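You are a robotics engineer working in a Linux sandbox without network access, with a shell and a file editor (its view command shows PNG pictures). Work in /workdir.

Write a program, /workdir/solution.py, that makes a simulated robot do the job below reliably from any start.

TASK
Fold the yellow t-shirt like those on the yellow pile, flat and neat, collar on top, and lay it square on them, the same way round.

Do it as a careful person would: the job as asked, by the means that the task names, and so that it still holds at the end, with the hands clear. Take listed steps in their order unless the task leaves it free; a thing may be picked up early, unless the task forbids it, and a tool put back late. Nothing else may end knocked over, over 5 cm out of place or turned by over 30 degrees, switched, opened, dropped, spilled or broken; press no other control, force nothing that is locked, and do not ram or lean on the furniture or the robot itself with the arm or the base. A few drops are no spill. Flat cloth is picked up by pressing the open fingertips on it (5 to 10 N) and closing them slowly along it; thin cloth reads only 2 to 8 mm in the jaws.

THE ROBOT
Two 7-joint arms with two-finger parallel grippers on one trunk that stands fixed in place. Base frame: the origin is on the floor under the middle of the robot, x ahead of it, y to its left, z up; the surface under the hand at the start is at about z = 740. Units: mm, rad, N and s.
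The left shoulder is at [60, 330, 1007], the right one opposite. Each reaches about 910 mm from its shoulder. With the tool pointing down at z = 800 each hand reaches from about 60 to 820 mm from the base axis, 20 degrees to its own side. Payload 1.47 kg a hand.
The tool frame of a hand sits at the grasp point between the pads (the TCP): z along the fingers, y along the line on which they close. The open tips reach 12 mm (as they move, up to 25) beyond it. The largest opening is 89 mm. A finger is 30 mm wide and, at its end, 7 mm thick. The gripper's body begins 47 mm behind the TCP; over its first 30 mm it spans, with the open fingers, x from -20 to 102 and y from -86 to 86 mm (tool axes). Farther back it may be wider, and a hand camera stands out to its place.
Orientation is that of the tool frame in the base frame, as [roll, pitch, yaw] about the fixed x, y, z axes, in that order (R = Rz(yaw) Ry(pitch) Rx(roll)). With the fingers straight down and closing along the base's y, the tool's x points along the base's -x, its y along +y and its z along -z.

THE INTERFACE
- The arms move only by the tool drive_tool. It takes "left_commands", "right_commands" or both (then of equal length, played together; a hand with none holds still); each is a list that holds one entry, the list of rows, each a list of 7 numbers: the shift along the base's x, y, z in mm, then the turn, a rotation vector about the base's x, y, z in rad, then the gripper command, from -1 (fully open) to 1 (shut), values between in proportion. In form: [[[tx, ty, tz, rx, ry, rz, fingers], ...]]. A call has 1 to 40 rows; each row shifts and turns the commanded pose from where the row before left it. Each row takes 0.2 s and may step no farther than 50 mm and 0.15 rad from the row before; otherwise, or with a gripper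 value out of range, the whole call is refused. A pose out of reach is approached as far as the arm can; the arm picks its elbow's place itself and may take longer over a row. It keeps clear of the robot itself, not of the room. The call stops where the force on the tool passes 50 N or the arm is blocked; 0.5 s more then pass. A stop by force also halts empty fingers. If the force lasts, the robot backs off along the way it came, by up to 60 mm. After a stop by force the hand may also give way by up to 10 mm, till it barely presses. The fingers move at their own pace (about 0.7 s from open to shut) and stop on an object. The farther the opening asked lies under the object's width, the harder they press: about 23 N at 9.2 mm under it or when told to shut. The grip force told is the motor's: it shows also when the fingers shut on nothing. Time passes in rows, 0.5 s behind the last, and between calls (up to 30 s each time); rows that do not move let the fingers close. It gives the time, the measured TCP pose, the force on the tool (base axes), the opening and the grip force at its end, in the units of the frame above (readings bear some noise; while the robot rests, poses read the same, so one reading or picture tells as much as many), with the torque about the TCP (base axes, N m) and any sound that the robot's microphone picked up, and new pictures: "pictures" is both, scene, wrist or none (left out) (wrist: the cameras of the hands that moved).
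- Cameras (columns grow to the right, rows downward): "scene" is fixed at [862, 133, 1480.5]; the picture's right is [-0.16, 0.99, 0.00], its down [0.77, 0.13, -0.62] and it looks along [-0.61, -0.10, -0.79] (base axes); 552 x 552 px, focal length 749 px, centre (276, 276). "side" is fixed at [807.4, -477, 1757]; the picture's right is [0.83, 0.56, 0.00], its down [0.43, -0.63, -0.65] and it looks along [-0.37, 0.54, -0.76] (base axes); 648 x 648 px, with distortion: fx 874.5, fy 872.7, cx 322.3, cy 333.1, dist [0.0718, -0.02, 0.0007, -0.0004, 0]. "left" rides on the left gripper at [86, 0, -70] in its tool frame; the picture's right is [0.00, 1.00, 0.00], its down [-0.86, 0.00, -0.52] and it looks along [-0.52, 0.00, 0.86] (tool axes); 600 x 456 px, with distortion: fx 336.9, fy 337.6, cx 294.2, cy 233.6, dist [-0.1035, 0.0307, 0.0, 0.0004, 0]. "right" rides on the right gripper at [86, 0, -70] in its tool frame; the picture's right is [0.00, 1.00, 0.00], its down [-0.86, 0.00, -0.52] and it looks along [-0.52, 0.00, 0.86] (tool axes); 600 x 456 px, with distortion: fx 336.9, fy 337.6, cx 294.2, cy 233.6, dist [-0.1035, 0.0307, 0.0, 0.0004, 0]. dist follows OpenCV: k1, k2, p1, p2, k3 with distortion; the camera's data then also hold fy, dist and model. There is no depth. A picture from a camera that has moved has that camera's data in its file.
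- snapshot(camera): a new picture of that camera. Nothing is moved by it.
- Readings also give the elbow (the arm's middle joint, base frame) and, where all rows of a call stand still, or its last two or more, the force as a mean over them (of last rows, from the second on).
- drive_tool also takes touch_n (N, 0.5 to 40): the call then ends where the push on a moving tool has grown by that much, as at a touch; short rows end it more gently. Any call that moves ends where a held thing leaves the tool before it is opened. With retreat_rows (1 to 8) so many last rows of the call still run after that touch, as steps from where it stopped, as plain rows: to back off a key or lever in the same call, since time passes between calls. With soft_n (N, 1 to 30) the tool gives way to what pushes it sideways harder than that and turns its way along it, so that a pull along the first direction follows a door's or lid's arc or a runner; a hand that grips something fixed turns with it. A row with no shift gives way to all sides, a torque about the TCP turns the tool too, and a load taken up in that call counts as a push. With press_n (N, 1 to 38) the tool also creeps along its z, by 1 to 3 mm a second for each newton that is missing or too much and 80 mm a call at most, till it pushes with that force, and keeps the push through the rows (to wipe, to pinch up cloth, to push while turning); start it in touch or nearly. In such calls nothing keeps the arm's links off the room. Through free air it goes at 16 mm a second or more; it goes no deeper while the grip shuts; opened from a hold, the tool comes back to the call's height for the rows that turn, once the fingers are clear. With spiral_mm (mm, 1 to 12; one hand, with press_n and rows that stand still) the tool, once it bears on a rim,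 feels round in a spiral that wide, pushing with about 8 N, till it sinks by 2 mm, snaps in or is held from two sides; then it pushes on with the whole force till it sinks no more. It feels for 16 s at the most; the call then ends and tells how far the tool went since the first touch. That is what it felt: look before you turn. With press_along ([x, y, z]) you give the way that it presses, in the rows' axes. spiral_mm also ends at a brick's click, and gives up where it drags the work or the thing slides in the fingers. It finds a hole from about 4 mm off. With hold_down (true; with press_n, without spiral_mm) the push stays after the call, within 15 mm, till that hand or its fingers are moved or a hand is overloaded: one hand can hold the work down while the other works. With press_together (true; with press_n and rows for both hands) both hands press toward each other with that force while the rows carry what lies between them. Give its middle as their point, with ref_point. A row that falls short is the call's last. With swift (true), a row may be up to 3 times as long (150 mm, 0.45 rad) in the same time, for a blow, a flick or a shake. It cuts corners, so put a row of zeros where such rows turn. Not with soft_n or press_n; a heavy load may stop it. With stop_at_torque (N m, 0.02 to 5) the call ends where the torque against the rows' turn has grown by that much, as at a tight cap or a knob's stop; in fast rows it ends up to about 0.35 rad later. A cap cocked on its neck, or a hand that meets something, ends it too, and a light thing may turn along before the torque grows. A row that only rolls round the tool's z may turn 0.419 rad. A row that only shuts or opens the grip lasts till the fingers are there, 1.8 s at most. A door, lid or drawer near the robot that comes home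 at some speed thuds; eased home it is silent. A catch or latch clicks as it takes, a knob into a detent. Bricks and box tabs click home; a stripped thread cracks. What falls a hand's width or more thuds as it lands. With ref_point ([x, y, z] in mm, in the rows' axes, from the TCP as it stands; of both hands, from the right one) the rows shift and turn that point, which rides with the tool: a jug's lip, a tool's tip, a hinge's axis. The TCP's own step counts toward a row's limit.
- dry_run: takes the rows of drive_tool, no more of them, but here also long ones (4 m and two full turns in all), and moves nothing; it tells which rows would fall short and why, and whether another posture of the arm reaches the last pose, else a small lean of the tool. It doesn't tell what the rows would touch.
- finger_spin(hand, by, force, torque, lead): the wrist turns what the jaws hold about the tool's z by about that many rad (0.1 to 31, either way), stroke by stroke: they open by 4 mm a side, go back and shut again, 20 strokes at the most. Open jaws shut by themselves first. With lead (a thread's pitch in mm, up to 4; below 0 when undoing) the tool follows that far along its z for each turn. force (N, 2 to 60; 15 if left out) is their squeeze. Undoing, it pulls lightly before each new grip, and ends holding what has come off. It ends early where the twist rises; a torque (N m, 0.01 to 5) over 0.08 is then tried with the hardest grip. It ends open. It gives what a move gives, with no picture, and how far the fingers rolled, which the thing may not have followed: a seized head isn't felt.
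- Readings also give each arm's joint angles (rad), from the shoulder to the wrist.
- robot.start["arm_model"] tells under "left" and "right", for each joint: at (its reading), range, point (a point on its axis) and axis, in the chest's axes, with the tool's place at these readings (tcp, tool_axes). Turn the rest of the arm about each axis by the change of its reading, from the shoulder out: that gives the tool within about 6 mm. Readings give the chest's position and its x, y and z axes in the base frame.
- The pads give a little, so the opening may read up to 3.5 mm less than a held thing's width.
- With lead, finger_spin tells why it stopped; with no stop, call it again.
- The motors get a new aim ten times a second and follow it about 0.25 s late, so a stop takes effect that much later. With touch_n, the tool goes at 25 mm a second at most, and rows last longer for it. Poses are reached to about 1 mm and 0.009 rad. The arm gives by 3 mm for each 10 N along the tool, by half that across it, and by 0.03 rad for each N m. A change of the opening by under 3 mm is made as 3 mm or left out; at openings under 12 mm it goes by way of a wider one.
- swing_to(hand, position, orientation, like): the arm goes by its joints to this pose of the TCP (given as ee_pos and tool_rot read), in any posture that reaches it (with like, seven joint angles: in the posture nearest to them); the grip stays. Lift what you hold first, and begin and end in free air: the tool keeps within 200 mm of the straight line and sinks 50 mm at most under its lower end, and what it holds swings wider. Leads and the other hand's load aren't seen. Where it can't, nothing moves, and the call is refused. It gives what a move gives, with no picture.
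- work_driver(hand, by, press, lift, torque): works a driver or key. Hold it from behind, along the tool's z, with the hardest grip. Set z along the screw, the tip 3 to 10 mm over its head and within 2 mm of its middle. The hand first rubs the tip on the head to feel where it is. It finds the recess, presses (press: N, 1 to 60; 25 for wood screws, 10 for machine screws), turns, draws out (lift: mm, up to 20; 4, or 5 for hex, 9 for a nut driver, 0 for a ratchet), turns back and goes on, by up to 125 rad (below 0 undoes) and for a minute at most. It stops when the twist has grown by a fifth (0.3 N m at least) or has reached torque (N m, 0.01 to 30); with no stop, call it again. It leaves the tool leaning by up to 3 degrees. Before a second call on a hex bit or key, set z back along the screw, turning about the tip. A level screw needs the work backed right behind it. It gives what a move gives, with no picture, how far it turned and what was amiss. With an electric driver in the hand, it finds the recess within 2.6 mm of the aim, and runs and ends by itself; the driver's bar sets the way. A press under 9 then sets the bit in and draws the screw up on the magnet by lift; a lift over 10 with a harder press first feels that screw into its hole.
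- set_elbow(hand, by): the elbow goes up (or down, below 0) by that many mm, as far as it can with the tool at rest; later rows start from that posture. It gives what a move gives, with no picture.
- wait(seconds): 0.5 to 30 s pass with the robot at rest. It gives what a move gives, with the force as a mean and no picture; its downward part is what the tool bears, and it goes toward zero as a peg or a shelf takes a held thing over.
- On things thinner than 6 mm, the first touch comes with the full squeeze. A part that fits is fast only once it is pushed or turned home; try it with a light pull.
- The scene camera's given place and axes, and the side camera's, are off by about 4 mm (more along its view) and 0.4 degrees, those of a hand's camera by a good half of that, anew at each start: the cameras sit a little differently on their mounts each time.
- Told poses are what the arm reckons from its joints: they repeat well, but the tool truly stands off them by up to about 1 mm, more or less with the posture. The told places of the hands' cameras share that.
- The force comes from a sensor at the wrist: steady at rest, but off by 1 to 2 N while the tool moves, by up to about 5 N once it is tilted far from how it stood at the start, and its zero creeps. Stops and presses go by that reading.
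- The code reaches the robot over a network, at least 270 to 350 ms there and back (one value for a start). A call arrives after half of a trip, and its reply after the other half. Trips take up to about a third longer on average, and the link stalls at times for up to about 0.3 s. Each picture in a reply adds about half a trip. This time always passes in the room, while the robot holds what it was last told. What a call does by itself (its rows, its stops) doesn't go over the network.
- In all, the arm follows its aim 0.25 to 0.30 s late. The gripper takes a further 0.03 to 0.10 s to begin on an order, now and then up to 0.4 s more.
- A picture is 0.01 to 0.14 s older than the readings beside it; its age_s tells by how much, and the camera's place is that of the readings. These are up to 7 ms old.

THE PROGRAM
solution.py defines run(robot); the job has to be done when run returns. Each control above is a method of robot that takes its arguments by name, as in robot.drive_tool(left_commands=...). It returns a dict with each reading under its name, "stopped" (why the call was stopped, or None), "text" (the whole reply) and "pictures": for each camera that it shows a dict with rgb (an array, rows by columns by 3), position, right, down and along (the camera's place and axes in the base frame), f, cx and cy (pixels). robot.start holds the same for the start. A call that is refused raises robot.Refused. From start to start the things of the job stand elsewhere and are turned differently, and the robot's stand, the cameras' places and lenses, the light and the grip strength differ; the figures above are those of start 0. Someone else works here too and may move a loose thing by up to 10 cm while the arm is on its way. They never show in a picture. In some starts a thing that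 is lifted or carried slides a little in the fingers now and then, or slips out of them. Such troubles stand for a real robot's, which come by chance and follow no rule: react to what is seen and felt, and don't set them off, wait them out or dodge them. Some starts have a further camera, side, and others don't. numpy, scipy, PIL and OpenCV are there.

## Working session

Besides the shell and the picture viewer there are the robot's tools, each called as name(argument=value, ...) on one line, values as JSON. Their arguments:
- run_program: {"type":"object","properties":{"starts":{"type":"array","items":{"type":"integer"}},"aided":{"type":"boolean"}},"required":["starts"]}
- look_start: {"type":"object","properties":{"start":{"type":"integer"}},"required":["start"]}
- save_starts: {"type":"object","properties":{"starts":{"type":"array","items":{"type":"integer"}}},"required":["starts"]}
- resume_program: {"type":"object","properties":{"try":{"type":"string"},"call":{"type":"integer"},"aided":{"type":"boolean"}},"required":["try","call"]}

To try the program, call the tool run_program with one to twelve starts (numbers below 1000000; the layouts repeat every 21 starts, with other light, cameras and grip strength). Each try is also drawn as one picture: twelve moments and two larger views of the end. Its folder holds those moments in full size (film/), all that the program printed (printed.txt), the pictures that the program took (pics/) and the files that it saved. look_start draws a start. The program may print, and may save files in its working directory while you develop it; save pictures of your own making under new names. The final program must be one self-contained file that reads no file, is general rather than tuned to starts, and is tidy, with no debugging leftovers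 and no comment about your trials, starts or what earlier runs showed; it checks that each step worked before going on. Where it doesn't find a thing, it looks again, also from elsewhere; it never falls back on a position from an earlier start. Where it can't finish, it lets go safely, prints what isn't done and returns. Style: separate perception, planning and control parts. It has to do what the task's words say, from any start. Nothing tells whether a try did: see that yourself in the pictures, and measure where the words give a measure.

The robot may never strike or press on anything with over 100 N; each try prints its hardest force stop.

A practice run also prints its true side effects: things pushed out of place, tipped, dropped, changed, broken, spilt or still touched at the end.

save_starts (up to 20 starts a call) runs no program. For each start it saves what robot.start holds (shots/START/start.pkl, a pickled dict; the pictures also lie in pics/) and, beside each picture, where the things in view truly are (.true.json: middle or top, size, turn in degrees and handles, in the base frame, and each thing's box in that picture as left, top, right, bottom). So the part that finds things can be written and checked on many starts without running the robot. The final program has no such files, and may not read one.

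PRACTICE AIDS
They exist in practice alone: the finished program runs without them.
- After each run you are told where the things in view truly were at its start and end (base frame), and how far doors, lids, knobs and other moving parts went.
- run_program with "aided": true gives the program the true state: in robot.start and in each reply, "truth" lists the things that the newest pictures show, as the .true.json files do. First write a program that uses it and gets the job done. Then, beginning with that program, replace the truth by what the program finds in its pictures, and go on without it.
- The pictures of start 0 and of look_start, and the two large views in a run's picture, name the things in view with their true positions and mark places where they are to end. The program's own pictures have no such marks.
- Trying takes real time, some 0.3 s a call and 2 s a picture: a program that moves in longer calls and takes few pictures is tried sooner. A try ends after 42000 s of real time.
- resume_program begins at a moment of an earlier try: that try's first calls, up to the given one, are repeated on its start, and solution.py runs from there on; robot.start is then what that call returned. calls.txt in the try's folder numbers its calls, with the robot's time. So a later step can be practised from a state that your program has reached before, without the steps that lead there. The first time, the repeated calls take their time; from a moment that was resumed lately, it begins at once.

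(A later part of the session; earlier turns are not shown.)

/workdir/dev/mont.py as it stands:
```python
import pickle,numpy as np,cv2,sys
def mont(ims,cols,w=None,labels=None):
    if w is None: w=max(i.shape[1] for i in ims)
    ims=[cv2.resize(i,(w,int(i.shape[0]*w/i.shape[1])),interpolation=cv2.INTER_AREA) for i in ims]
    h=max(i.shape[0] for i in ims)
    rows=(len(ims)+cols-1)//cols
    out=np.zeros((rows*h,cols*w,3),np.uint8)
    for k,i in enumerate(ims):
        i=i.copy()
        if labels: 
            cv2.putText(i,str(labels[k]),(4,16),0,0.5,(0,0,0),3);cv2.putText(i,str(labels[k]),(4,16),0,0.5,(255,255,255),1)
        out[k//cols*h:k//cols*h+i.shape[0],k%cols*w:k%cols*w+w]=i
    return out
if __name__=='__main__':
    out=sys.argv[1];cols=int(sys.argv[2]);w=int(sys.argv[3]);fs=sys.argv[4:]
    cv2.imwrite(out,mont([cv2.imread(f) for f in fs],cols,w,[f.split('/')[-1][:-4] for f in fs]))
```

View /workdir/view/a.png

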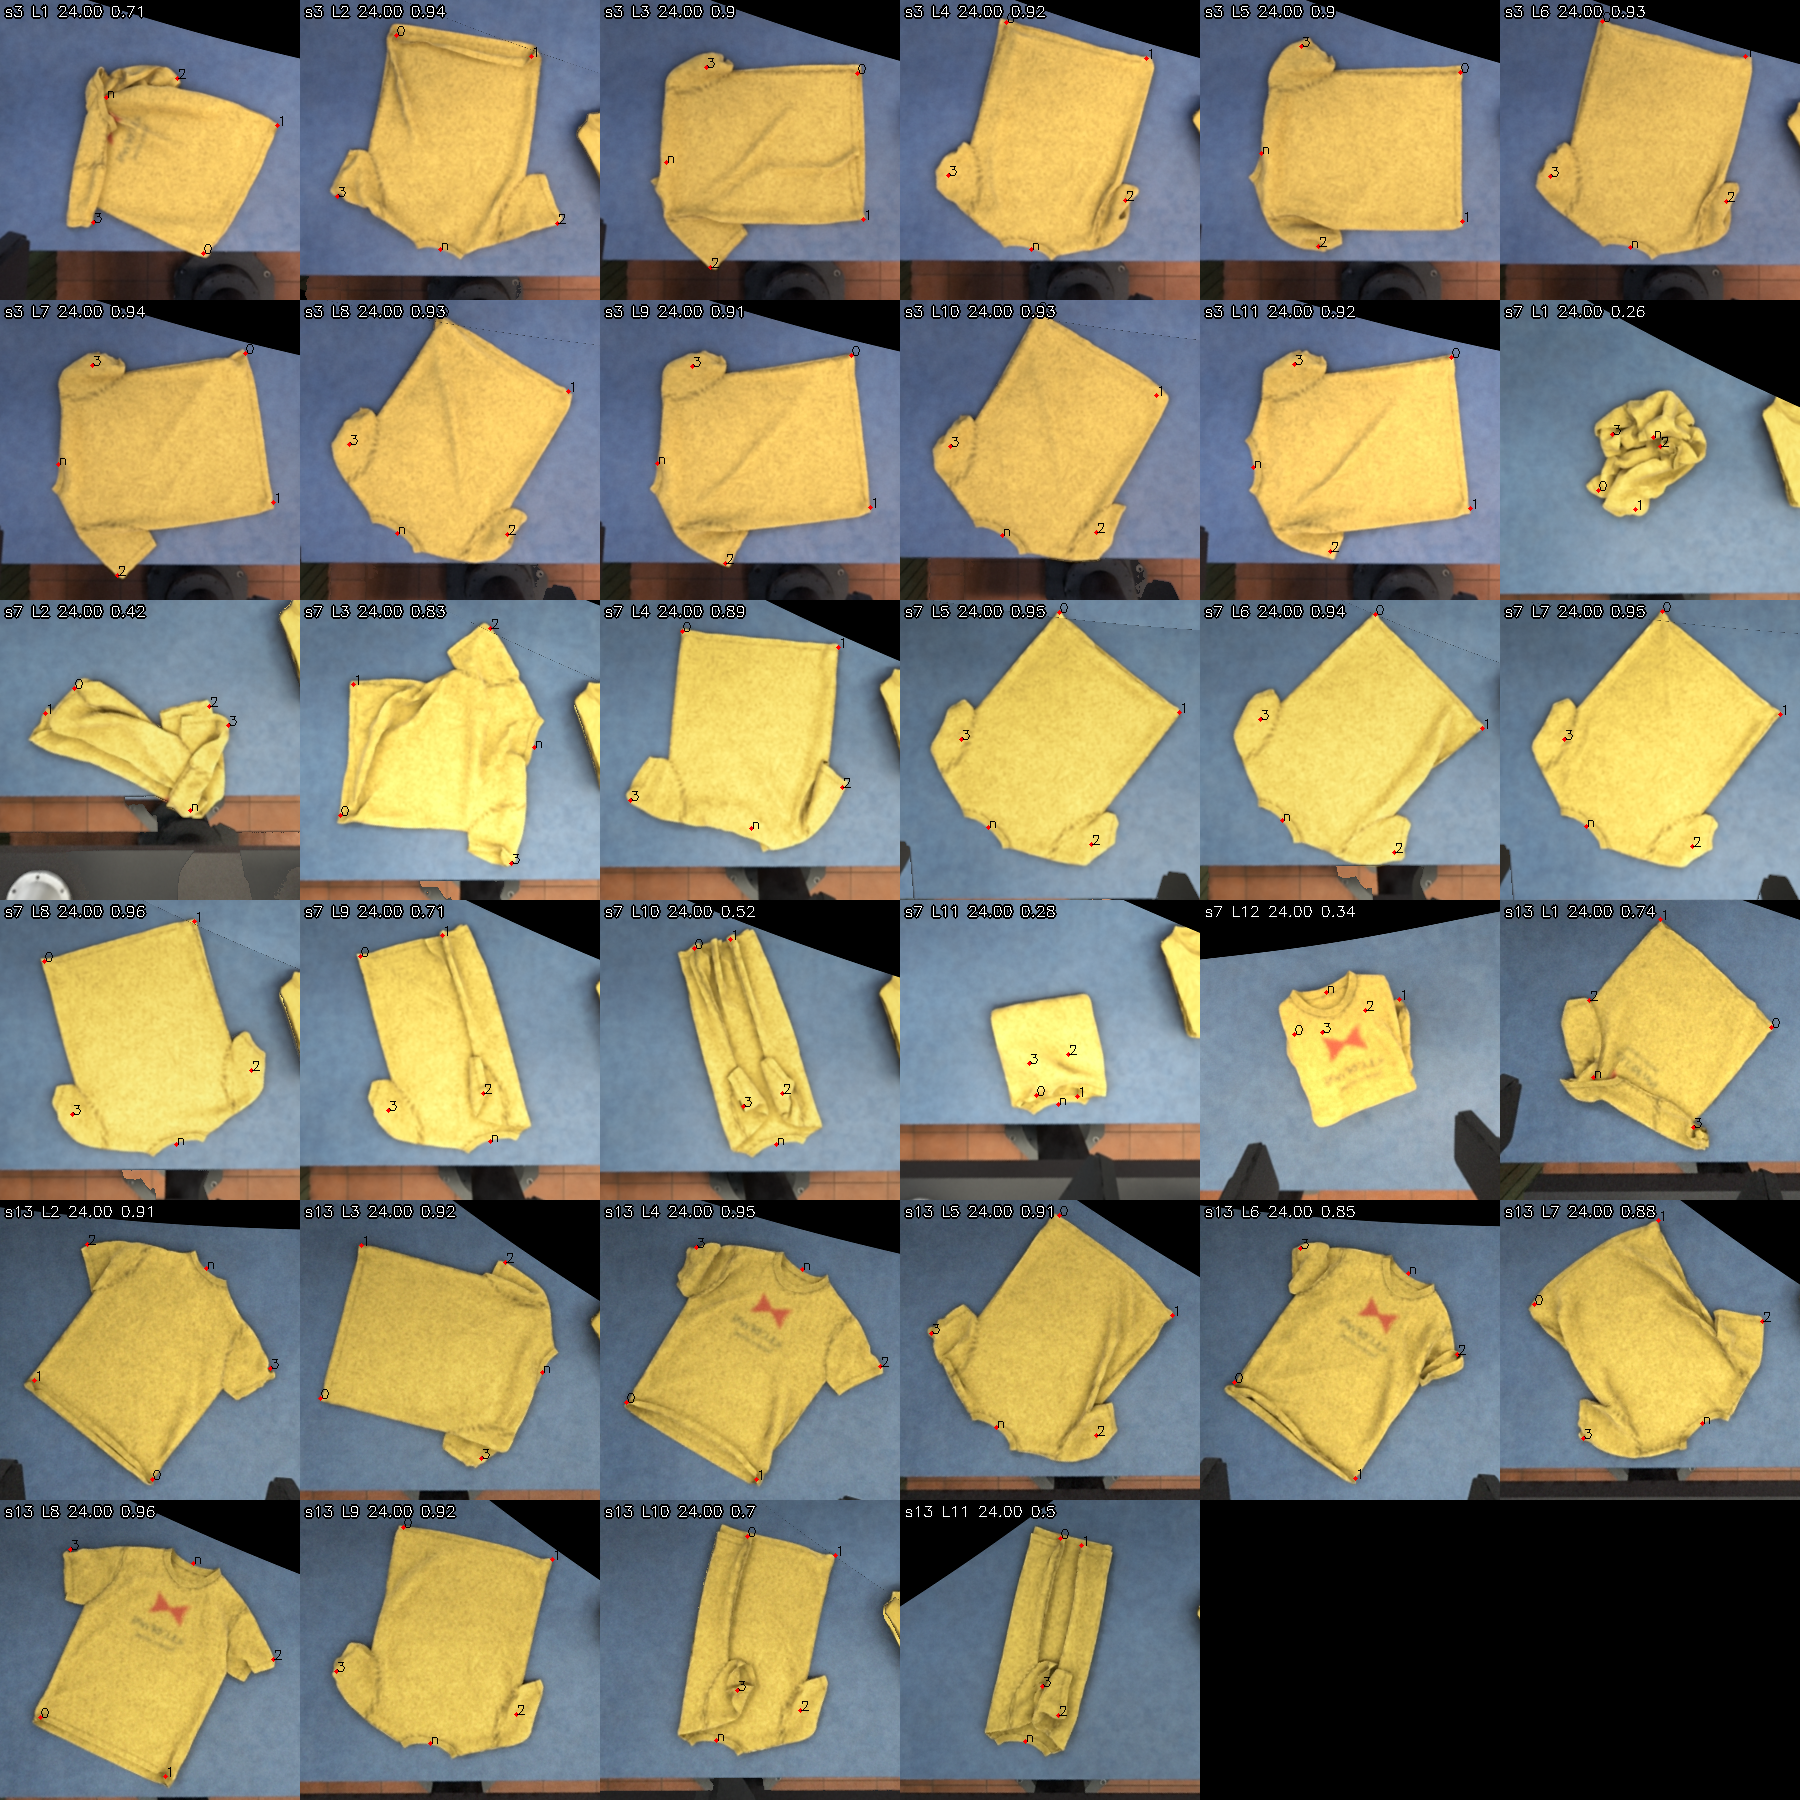

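```bash
cd /workdir && python dev/sheet.py 016 6 300 1,2,3,4,5,6,7,8,9,10,11,12 300 10,14,17
```

```text
(no output)
```

View /workdir/view/a.png

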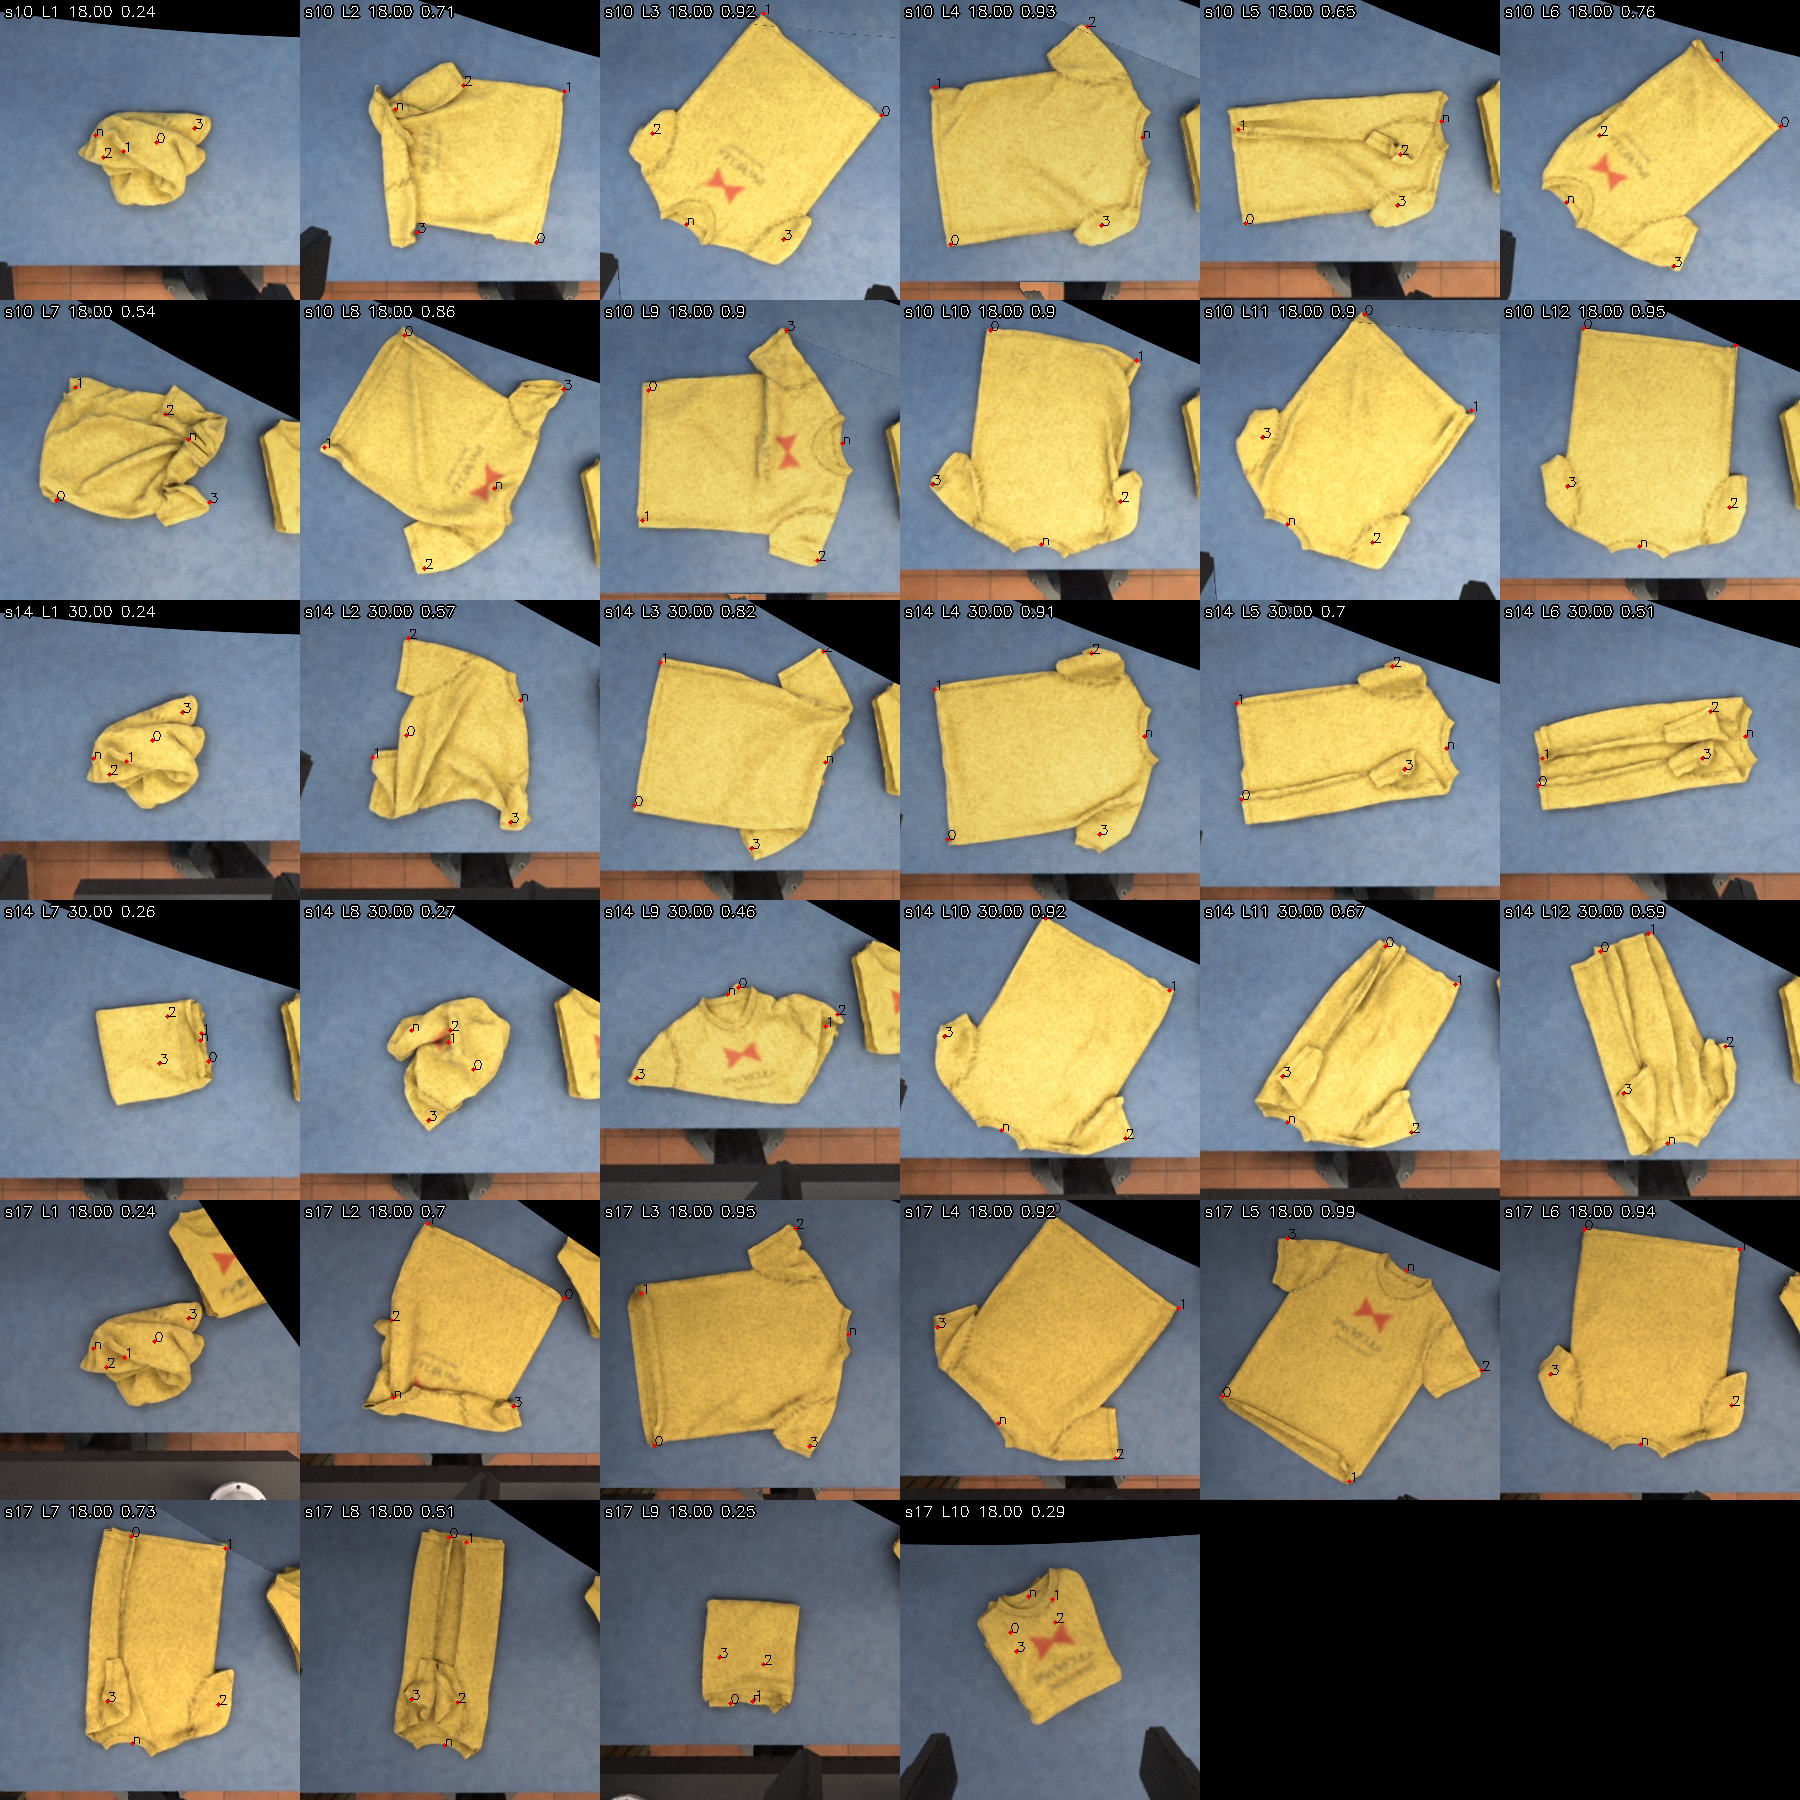

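```bash
cd /workdir && python dev/sheet.py 016 6 300 1,2,3,4,5,6,7,8,9,10,11,12 300 9,18,19
```

```text
(no output)
```

View /workdir/view/a.png

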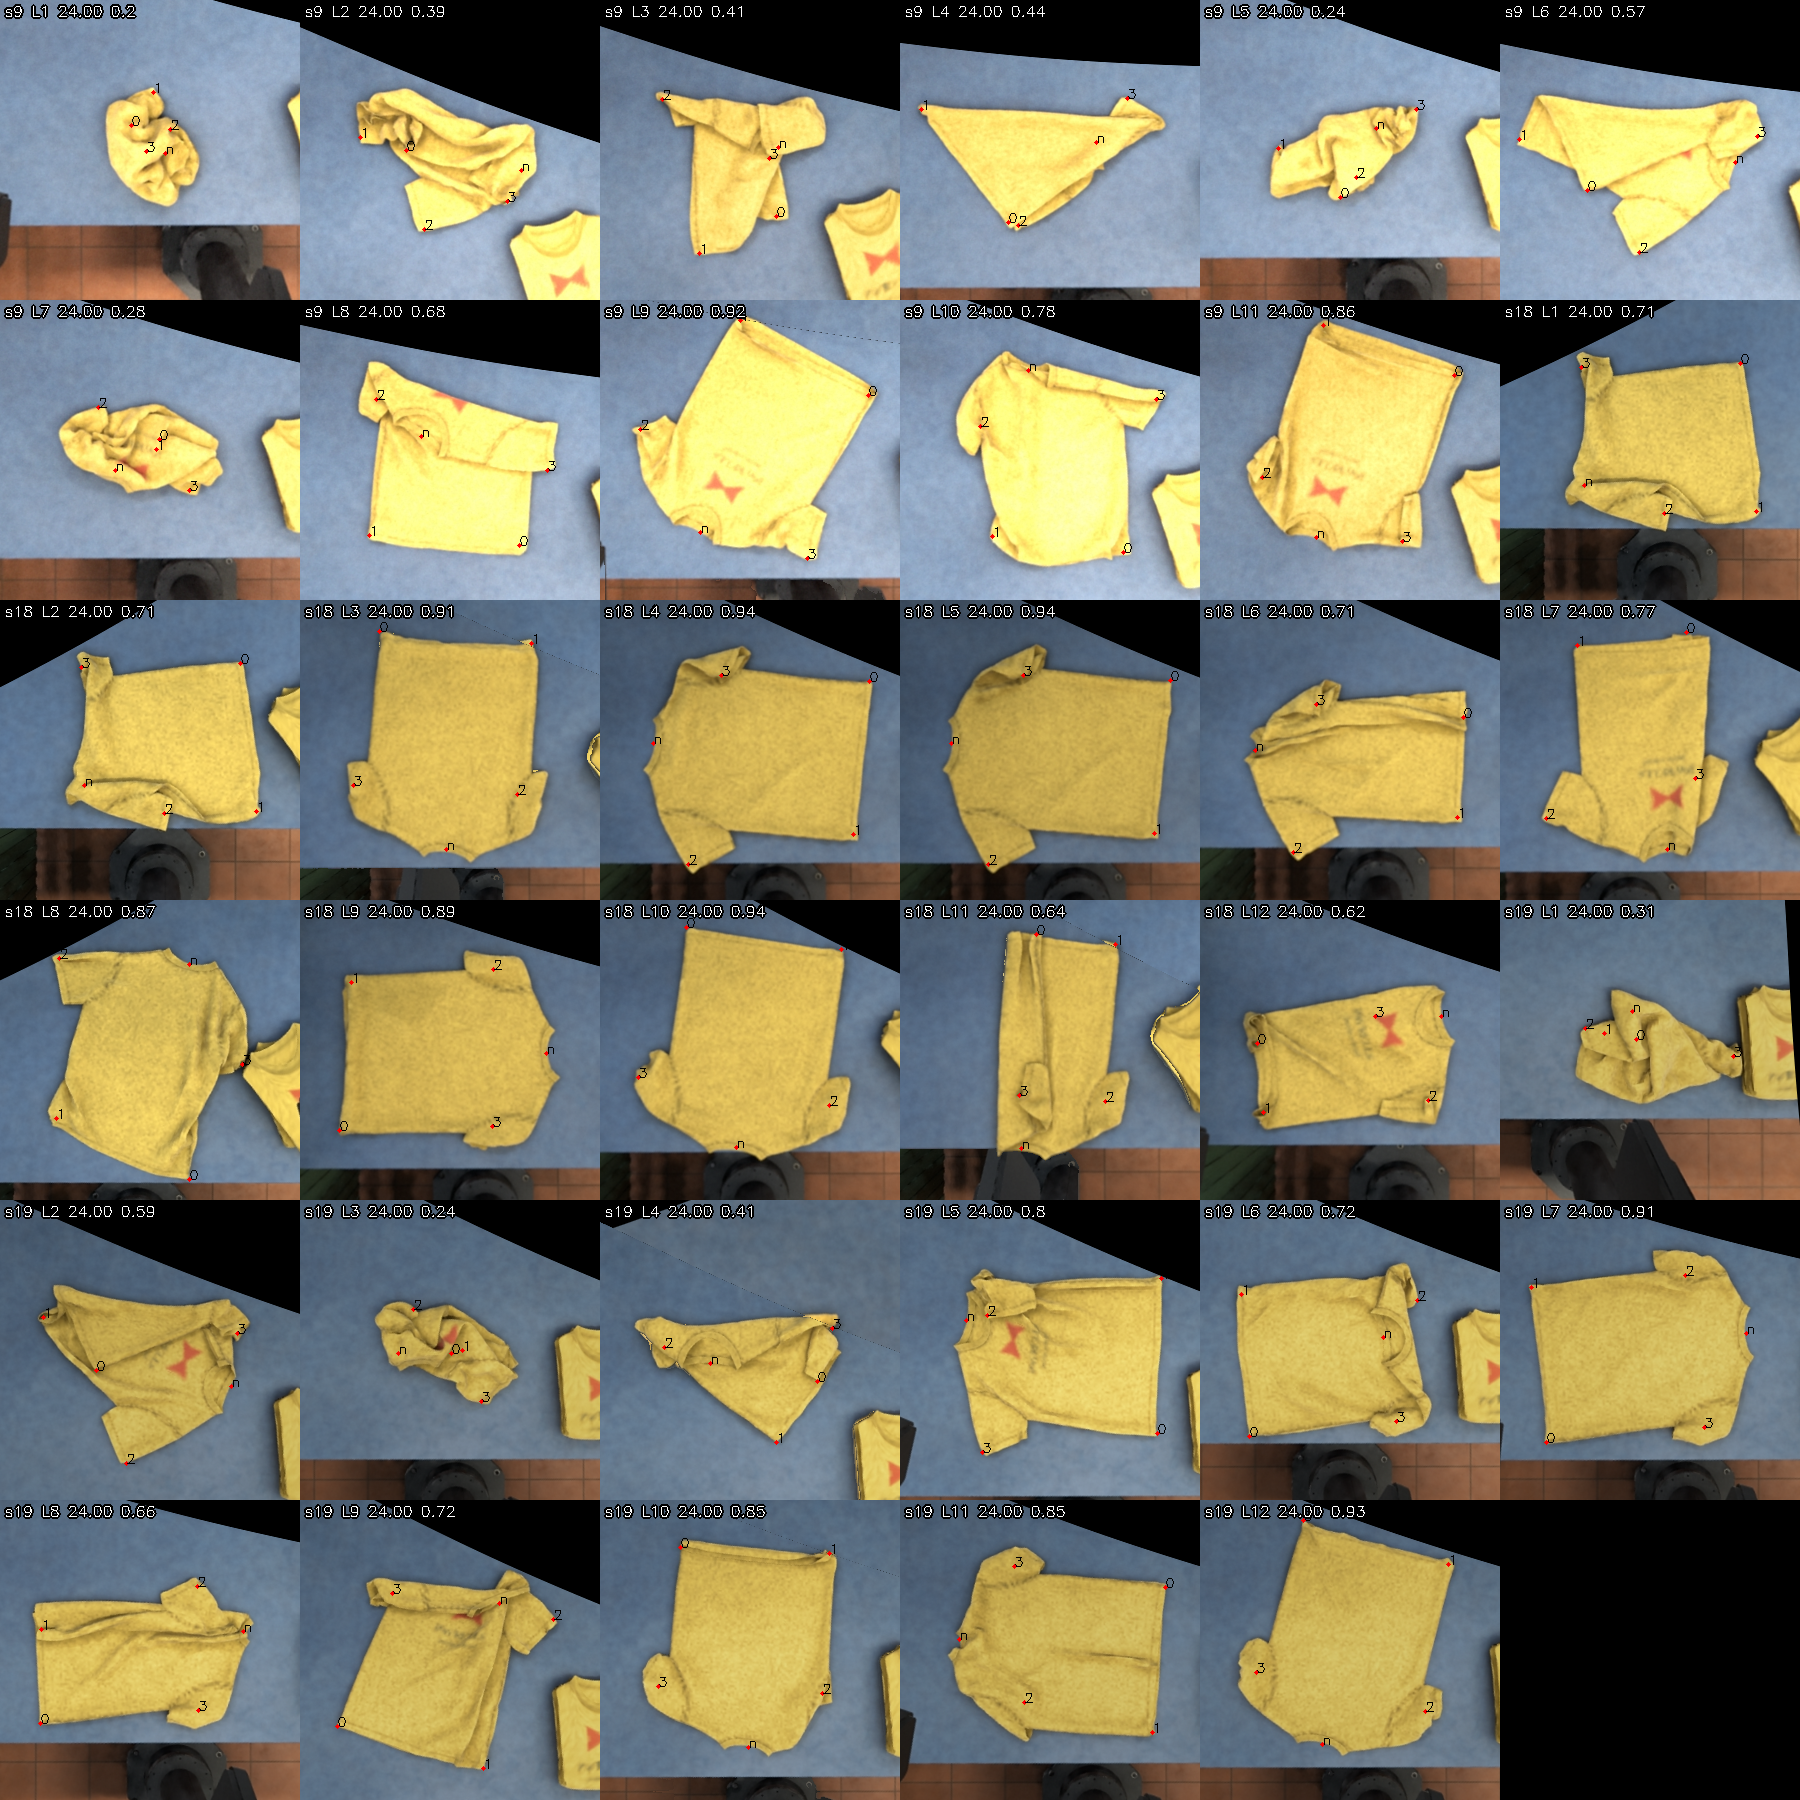

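```bash
cd /workdir && cat dev/ba.py; python dev/ba.py 016 fold 6 300 5,10,14,18,19,7
```

```text
"""ba.py RUN kind cols width [starts]: the looks before and after each pass of a kind (hem, shoulders, tips, fold), with the grips"""
exec(open('dev/cl.py').read())
run,kind,cols,w=sys.argv[1],sys.argv[2],int(sys.argv[3]),int(sys.argv[4]);only=sys.argv[5].split(',') if len(sys.argv)>5 else None
C=pickle.load(open('/tmp/looks.pkl','rb'));ims=[];lab=[]
for d in sorted(glob.glob(f'runs/{run}_start*'),key=lambda s:int(s.split('start')[1])):
    s=d.split('start')[1]
    if only and s not in only: continue
    rounds=re.split(r'\n> look\b',open(d+'/log.txt').read())[1:]
    for k,r in enumerate(rounds):
        take=re.search(r'> take \{(.*)\}',r)
        if not take or '!! take' in r: continue
        ways=[(float(c),n) for n,c in re.findall(r'way (\w+) (\S+)',r)]
        chosen=re.search(r'chosen (\w+)',r)
        name='fold' if '> fold' in r and '< fold True' in r else 'tips' if '> shake_out' in r else chosen.group(1) if chosen else None
        P_=[(complex(int(x),int(y)),np.exp(1j*np.radians(int(a))),float(l)) for x,y,a,l in re.findall(r'P\[\((-?\d+),(-?\d+)\) h-?\d+ yaw(-?\d+) lean([\d.]+)',take.group(1))]
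        a,b=f'{run}/{s}/{k}',f'{run}/{s}/{k+1}'
        if a not in C or b not in C: continue
        if name is None and ways:
            t=C[a][1];h=[complex(*q[:2]) for q in t['own_corners'][:2]]
            name='hem' if min(abs(P_[0][0]-x) for x in h)<70 else 'shoulders'
        if name!=kind: continue
        for n in (a,b):
            v,t,f=C[n];F=Frame(v['middle'],-1j);H=290
            lines=[(p+y*np.array([15+17j,-15+17j,-15-17j,15-17j,15+17j,15,35]),(255,0,0)) for p,y,l in P_] if n==a else []
            ims.append(draw(load(f[0])[0],F,H+1j*H,w/2/H,lines));lab.append(n[4:]+(f" {t['lies_open']}" if t else '')+(' '+' '.join(f'{l:.1f}' for _,_,l in P_) if n==a else ''))
cv2.imwrite('view/a.png',mont(ims,cols,w,lab));print(len(ims)//2)
12
```

View /workdir/view/a.png

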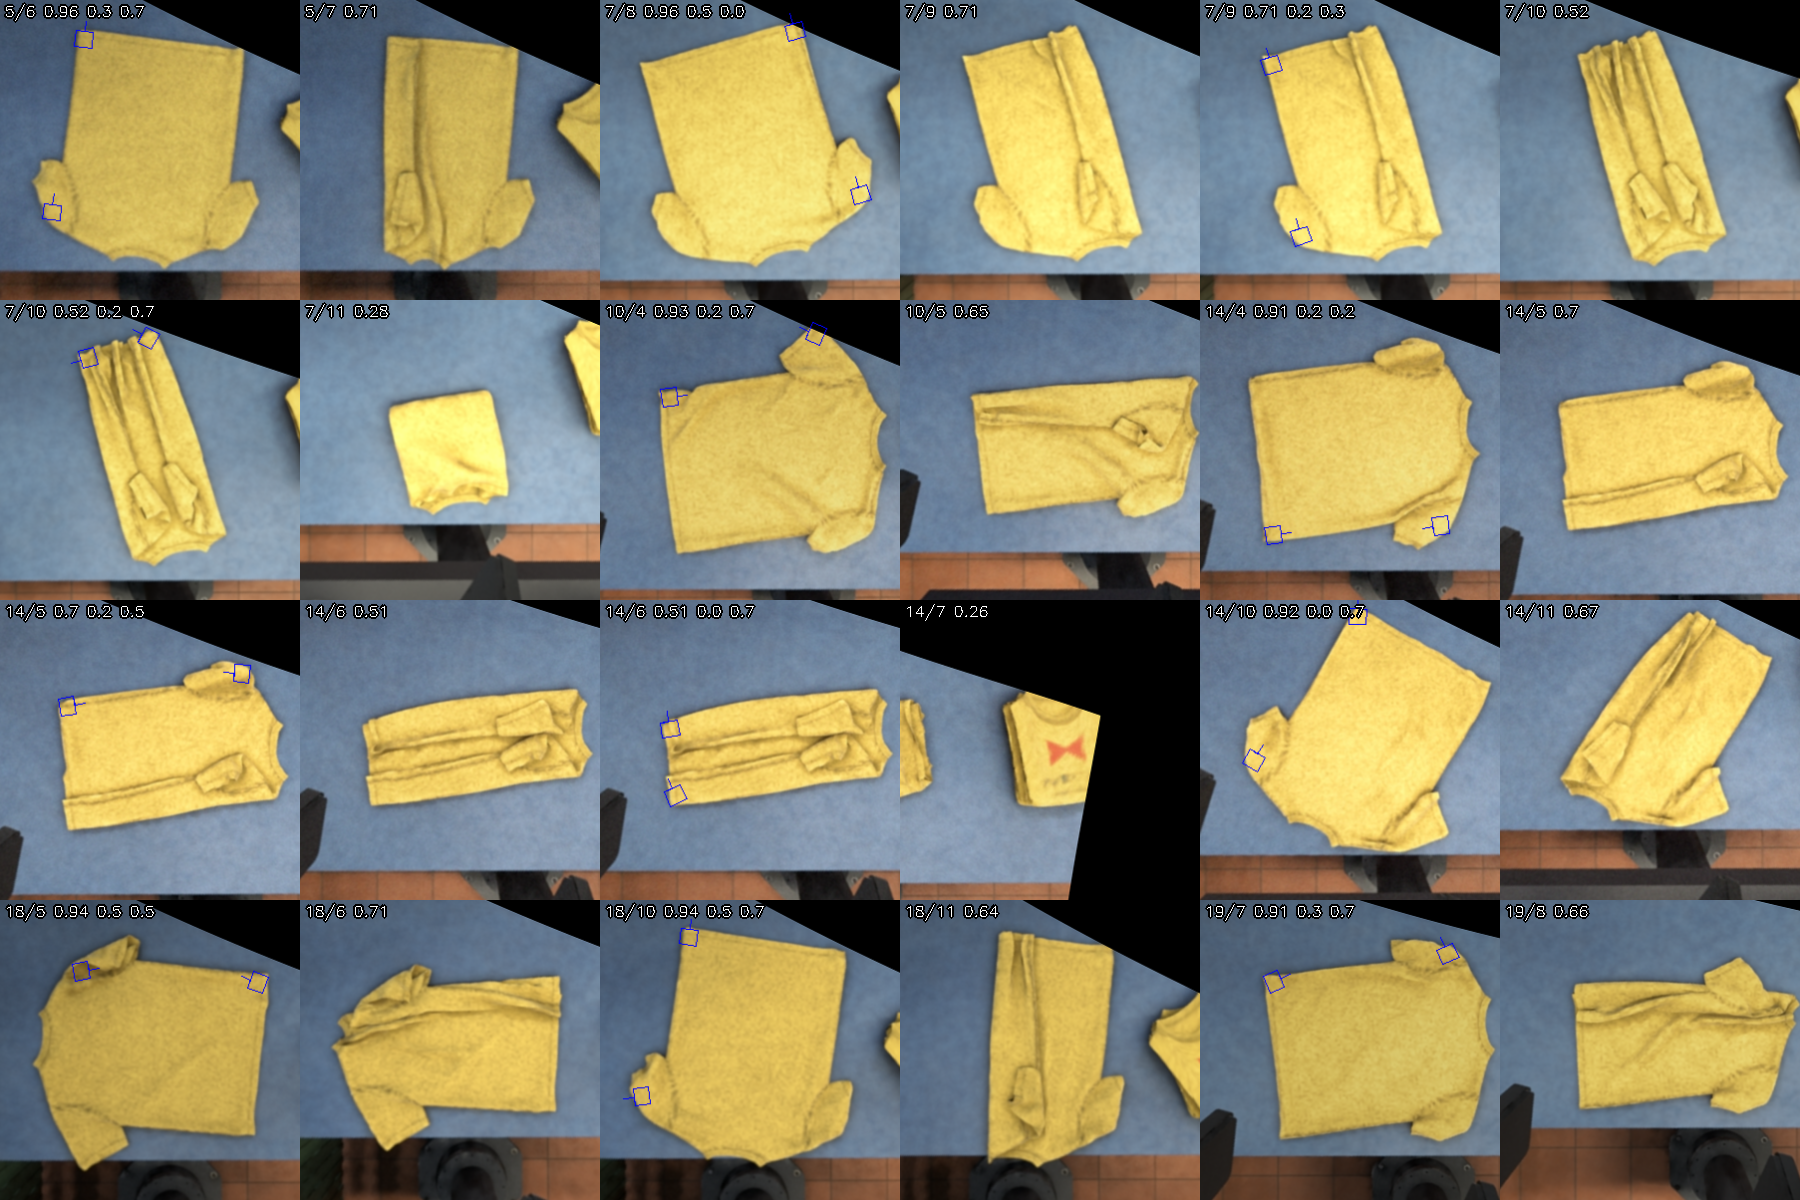

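```bash
cd /workdir && cat dev/fin.py; ls runs/016_start1/film | tr '\n' ' '; python dev/fin.py -2,-1 016_start1 016_start7 016_start17
```

```text
"""fin.py dirs... : every look of the packet and the inspection, close up"""
exec(open('dev/cl.py').read())
ims=[];lab=[]
for d in sys.argv[2:]:
    d='runs/'+d;W=world(d);L=looks(d)
    for k in map(int,sys.argv[1].split(',')):
        if not -len(L)<=k<len(L) or not L[k]: continue
        ph,t=load(L[k][0]);s=[x for x in things(t or []) if 'school' in x['name']]
        c,_=cloth(d,k,W);rim=np.append(box(PILE_HALF),PILE_HALF)
        if ph.eye[2]<1230: ims.append(draw(ph,W[1],170+170j,1.4,[(W[1].world(rim),(255,255,255))],h=58,dots=[complex(*q[:2]) for q in s[0]['own_corners']+[s[0]['neck']]] if s else []))
        else: ims.append(draw(ph,Frame(c.middle,-1j),238+238j,1.,h=10))
        lab.append(d[5:]+f' {k}')
cv2.imwrite('view/a.png',mont(ims,4,476,lab))
00_0s.png 01_21s.png 02_42s.png 03_62s.png 04_82s.png 05_104s.png 06_125s.png 07_157s.png 08_189s.png 09_226s.png 10_269s.png 11_312s.png 
```

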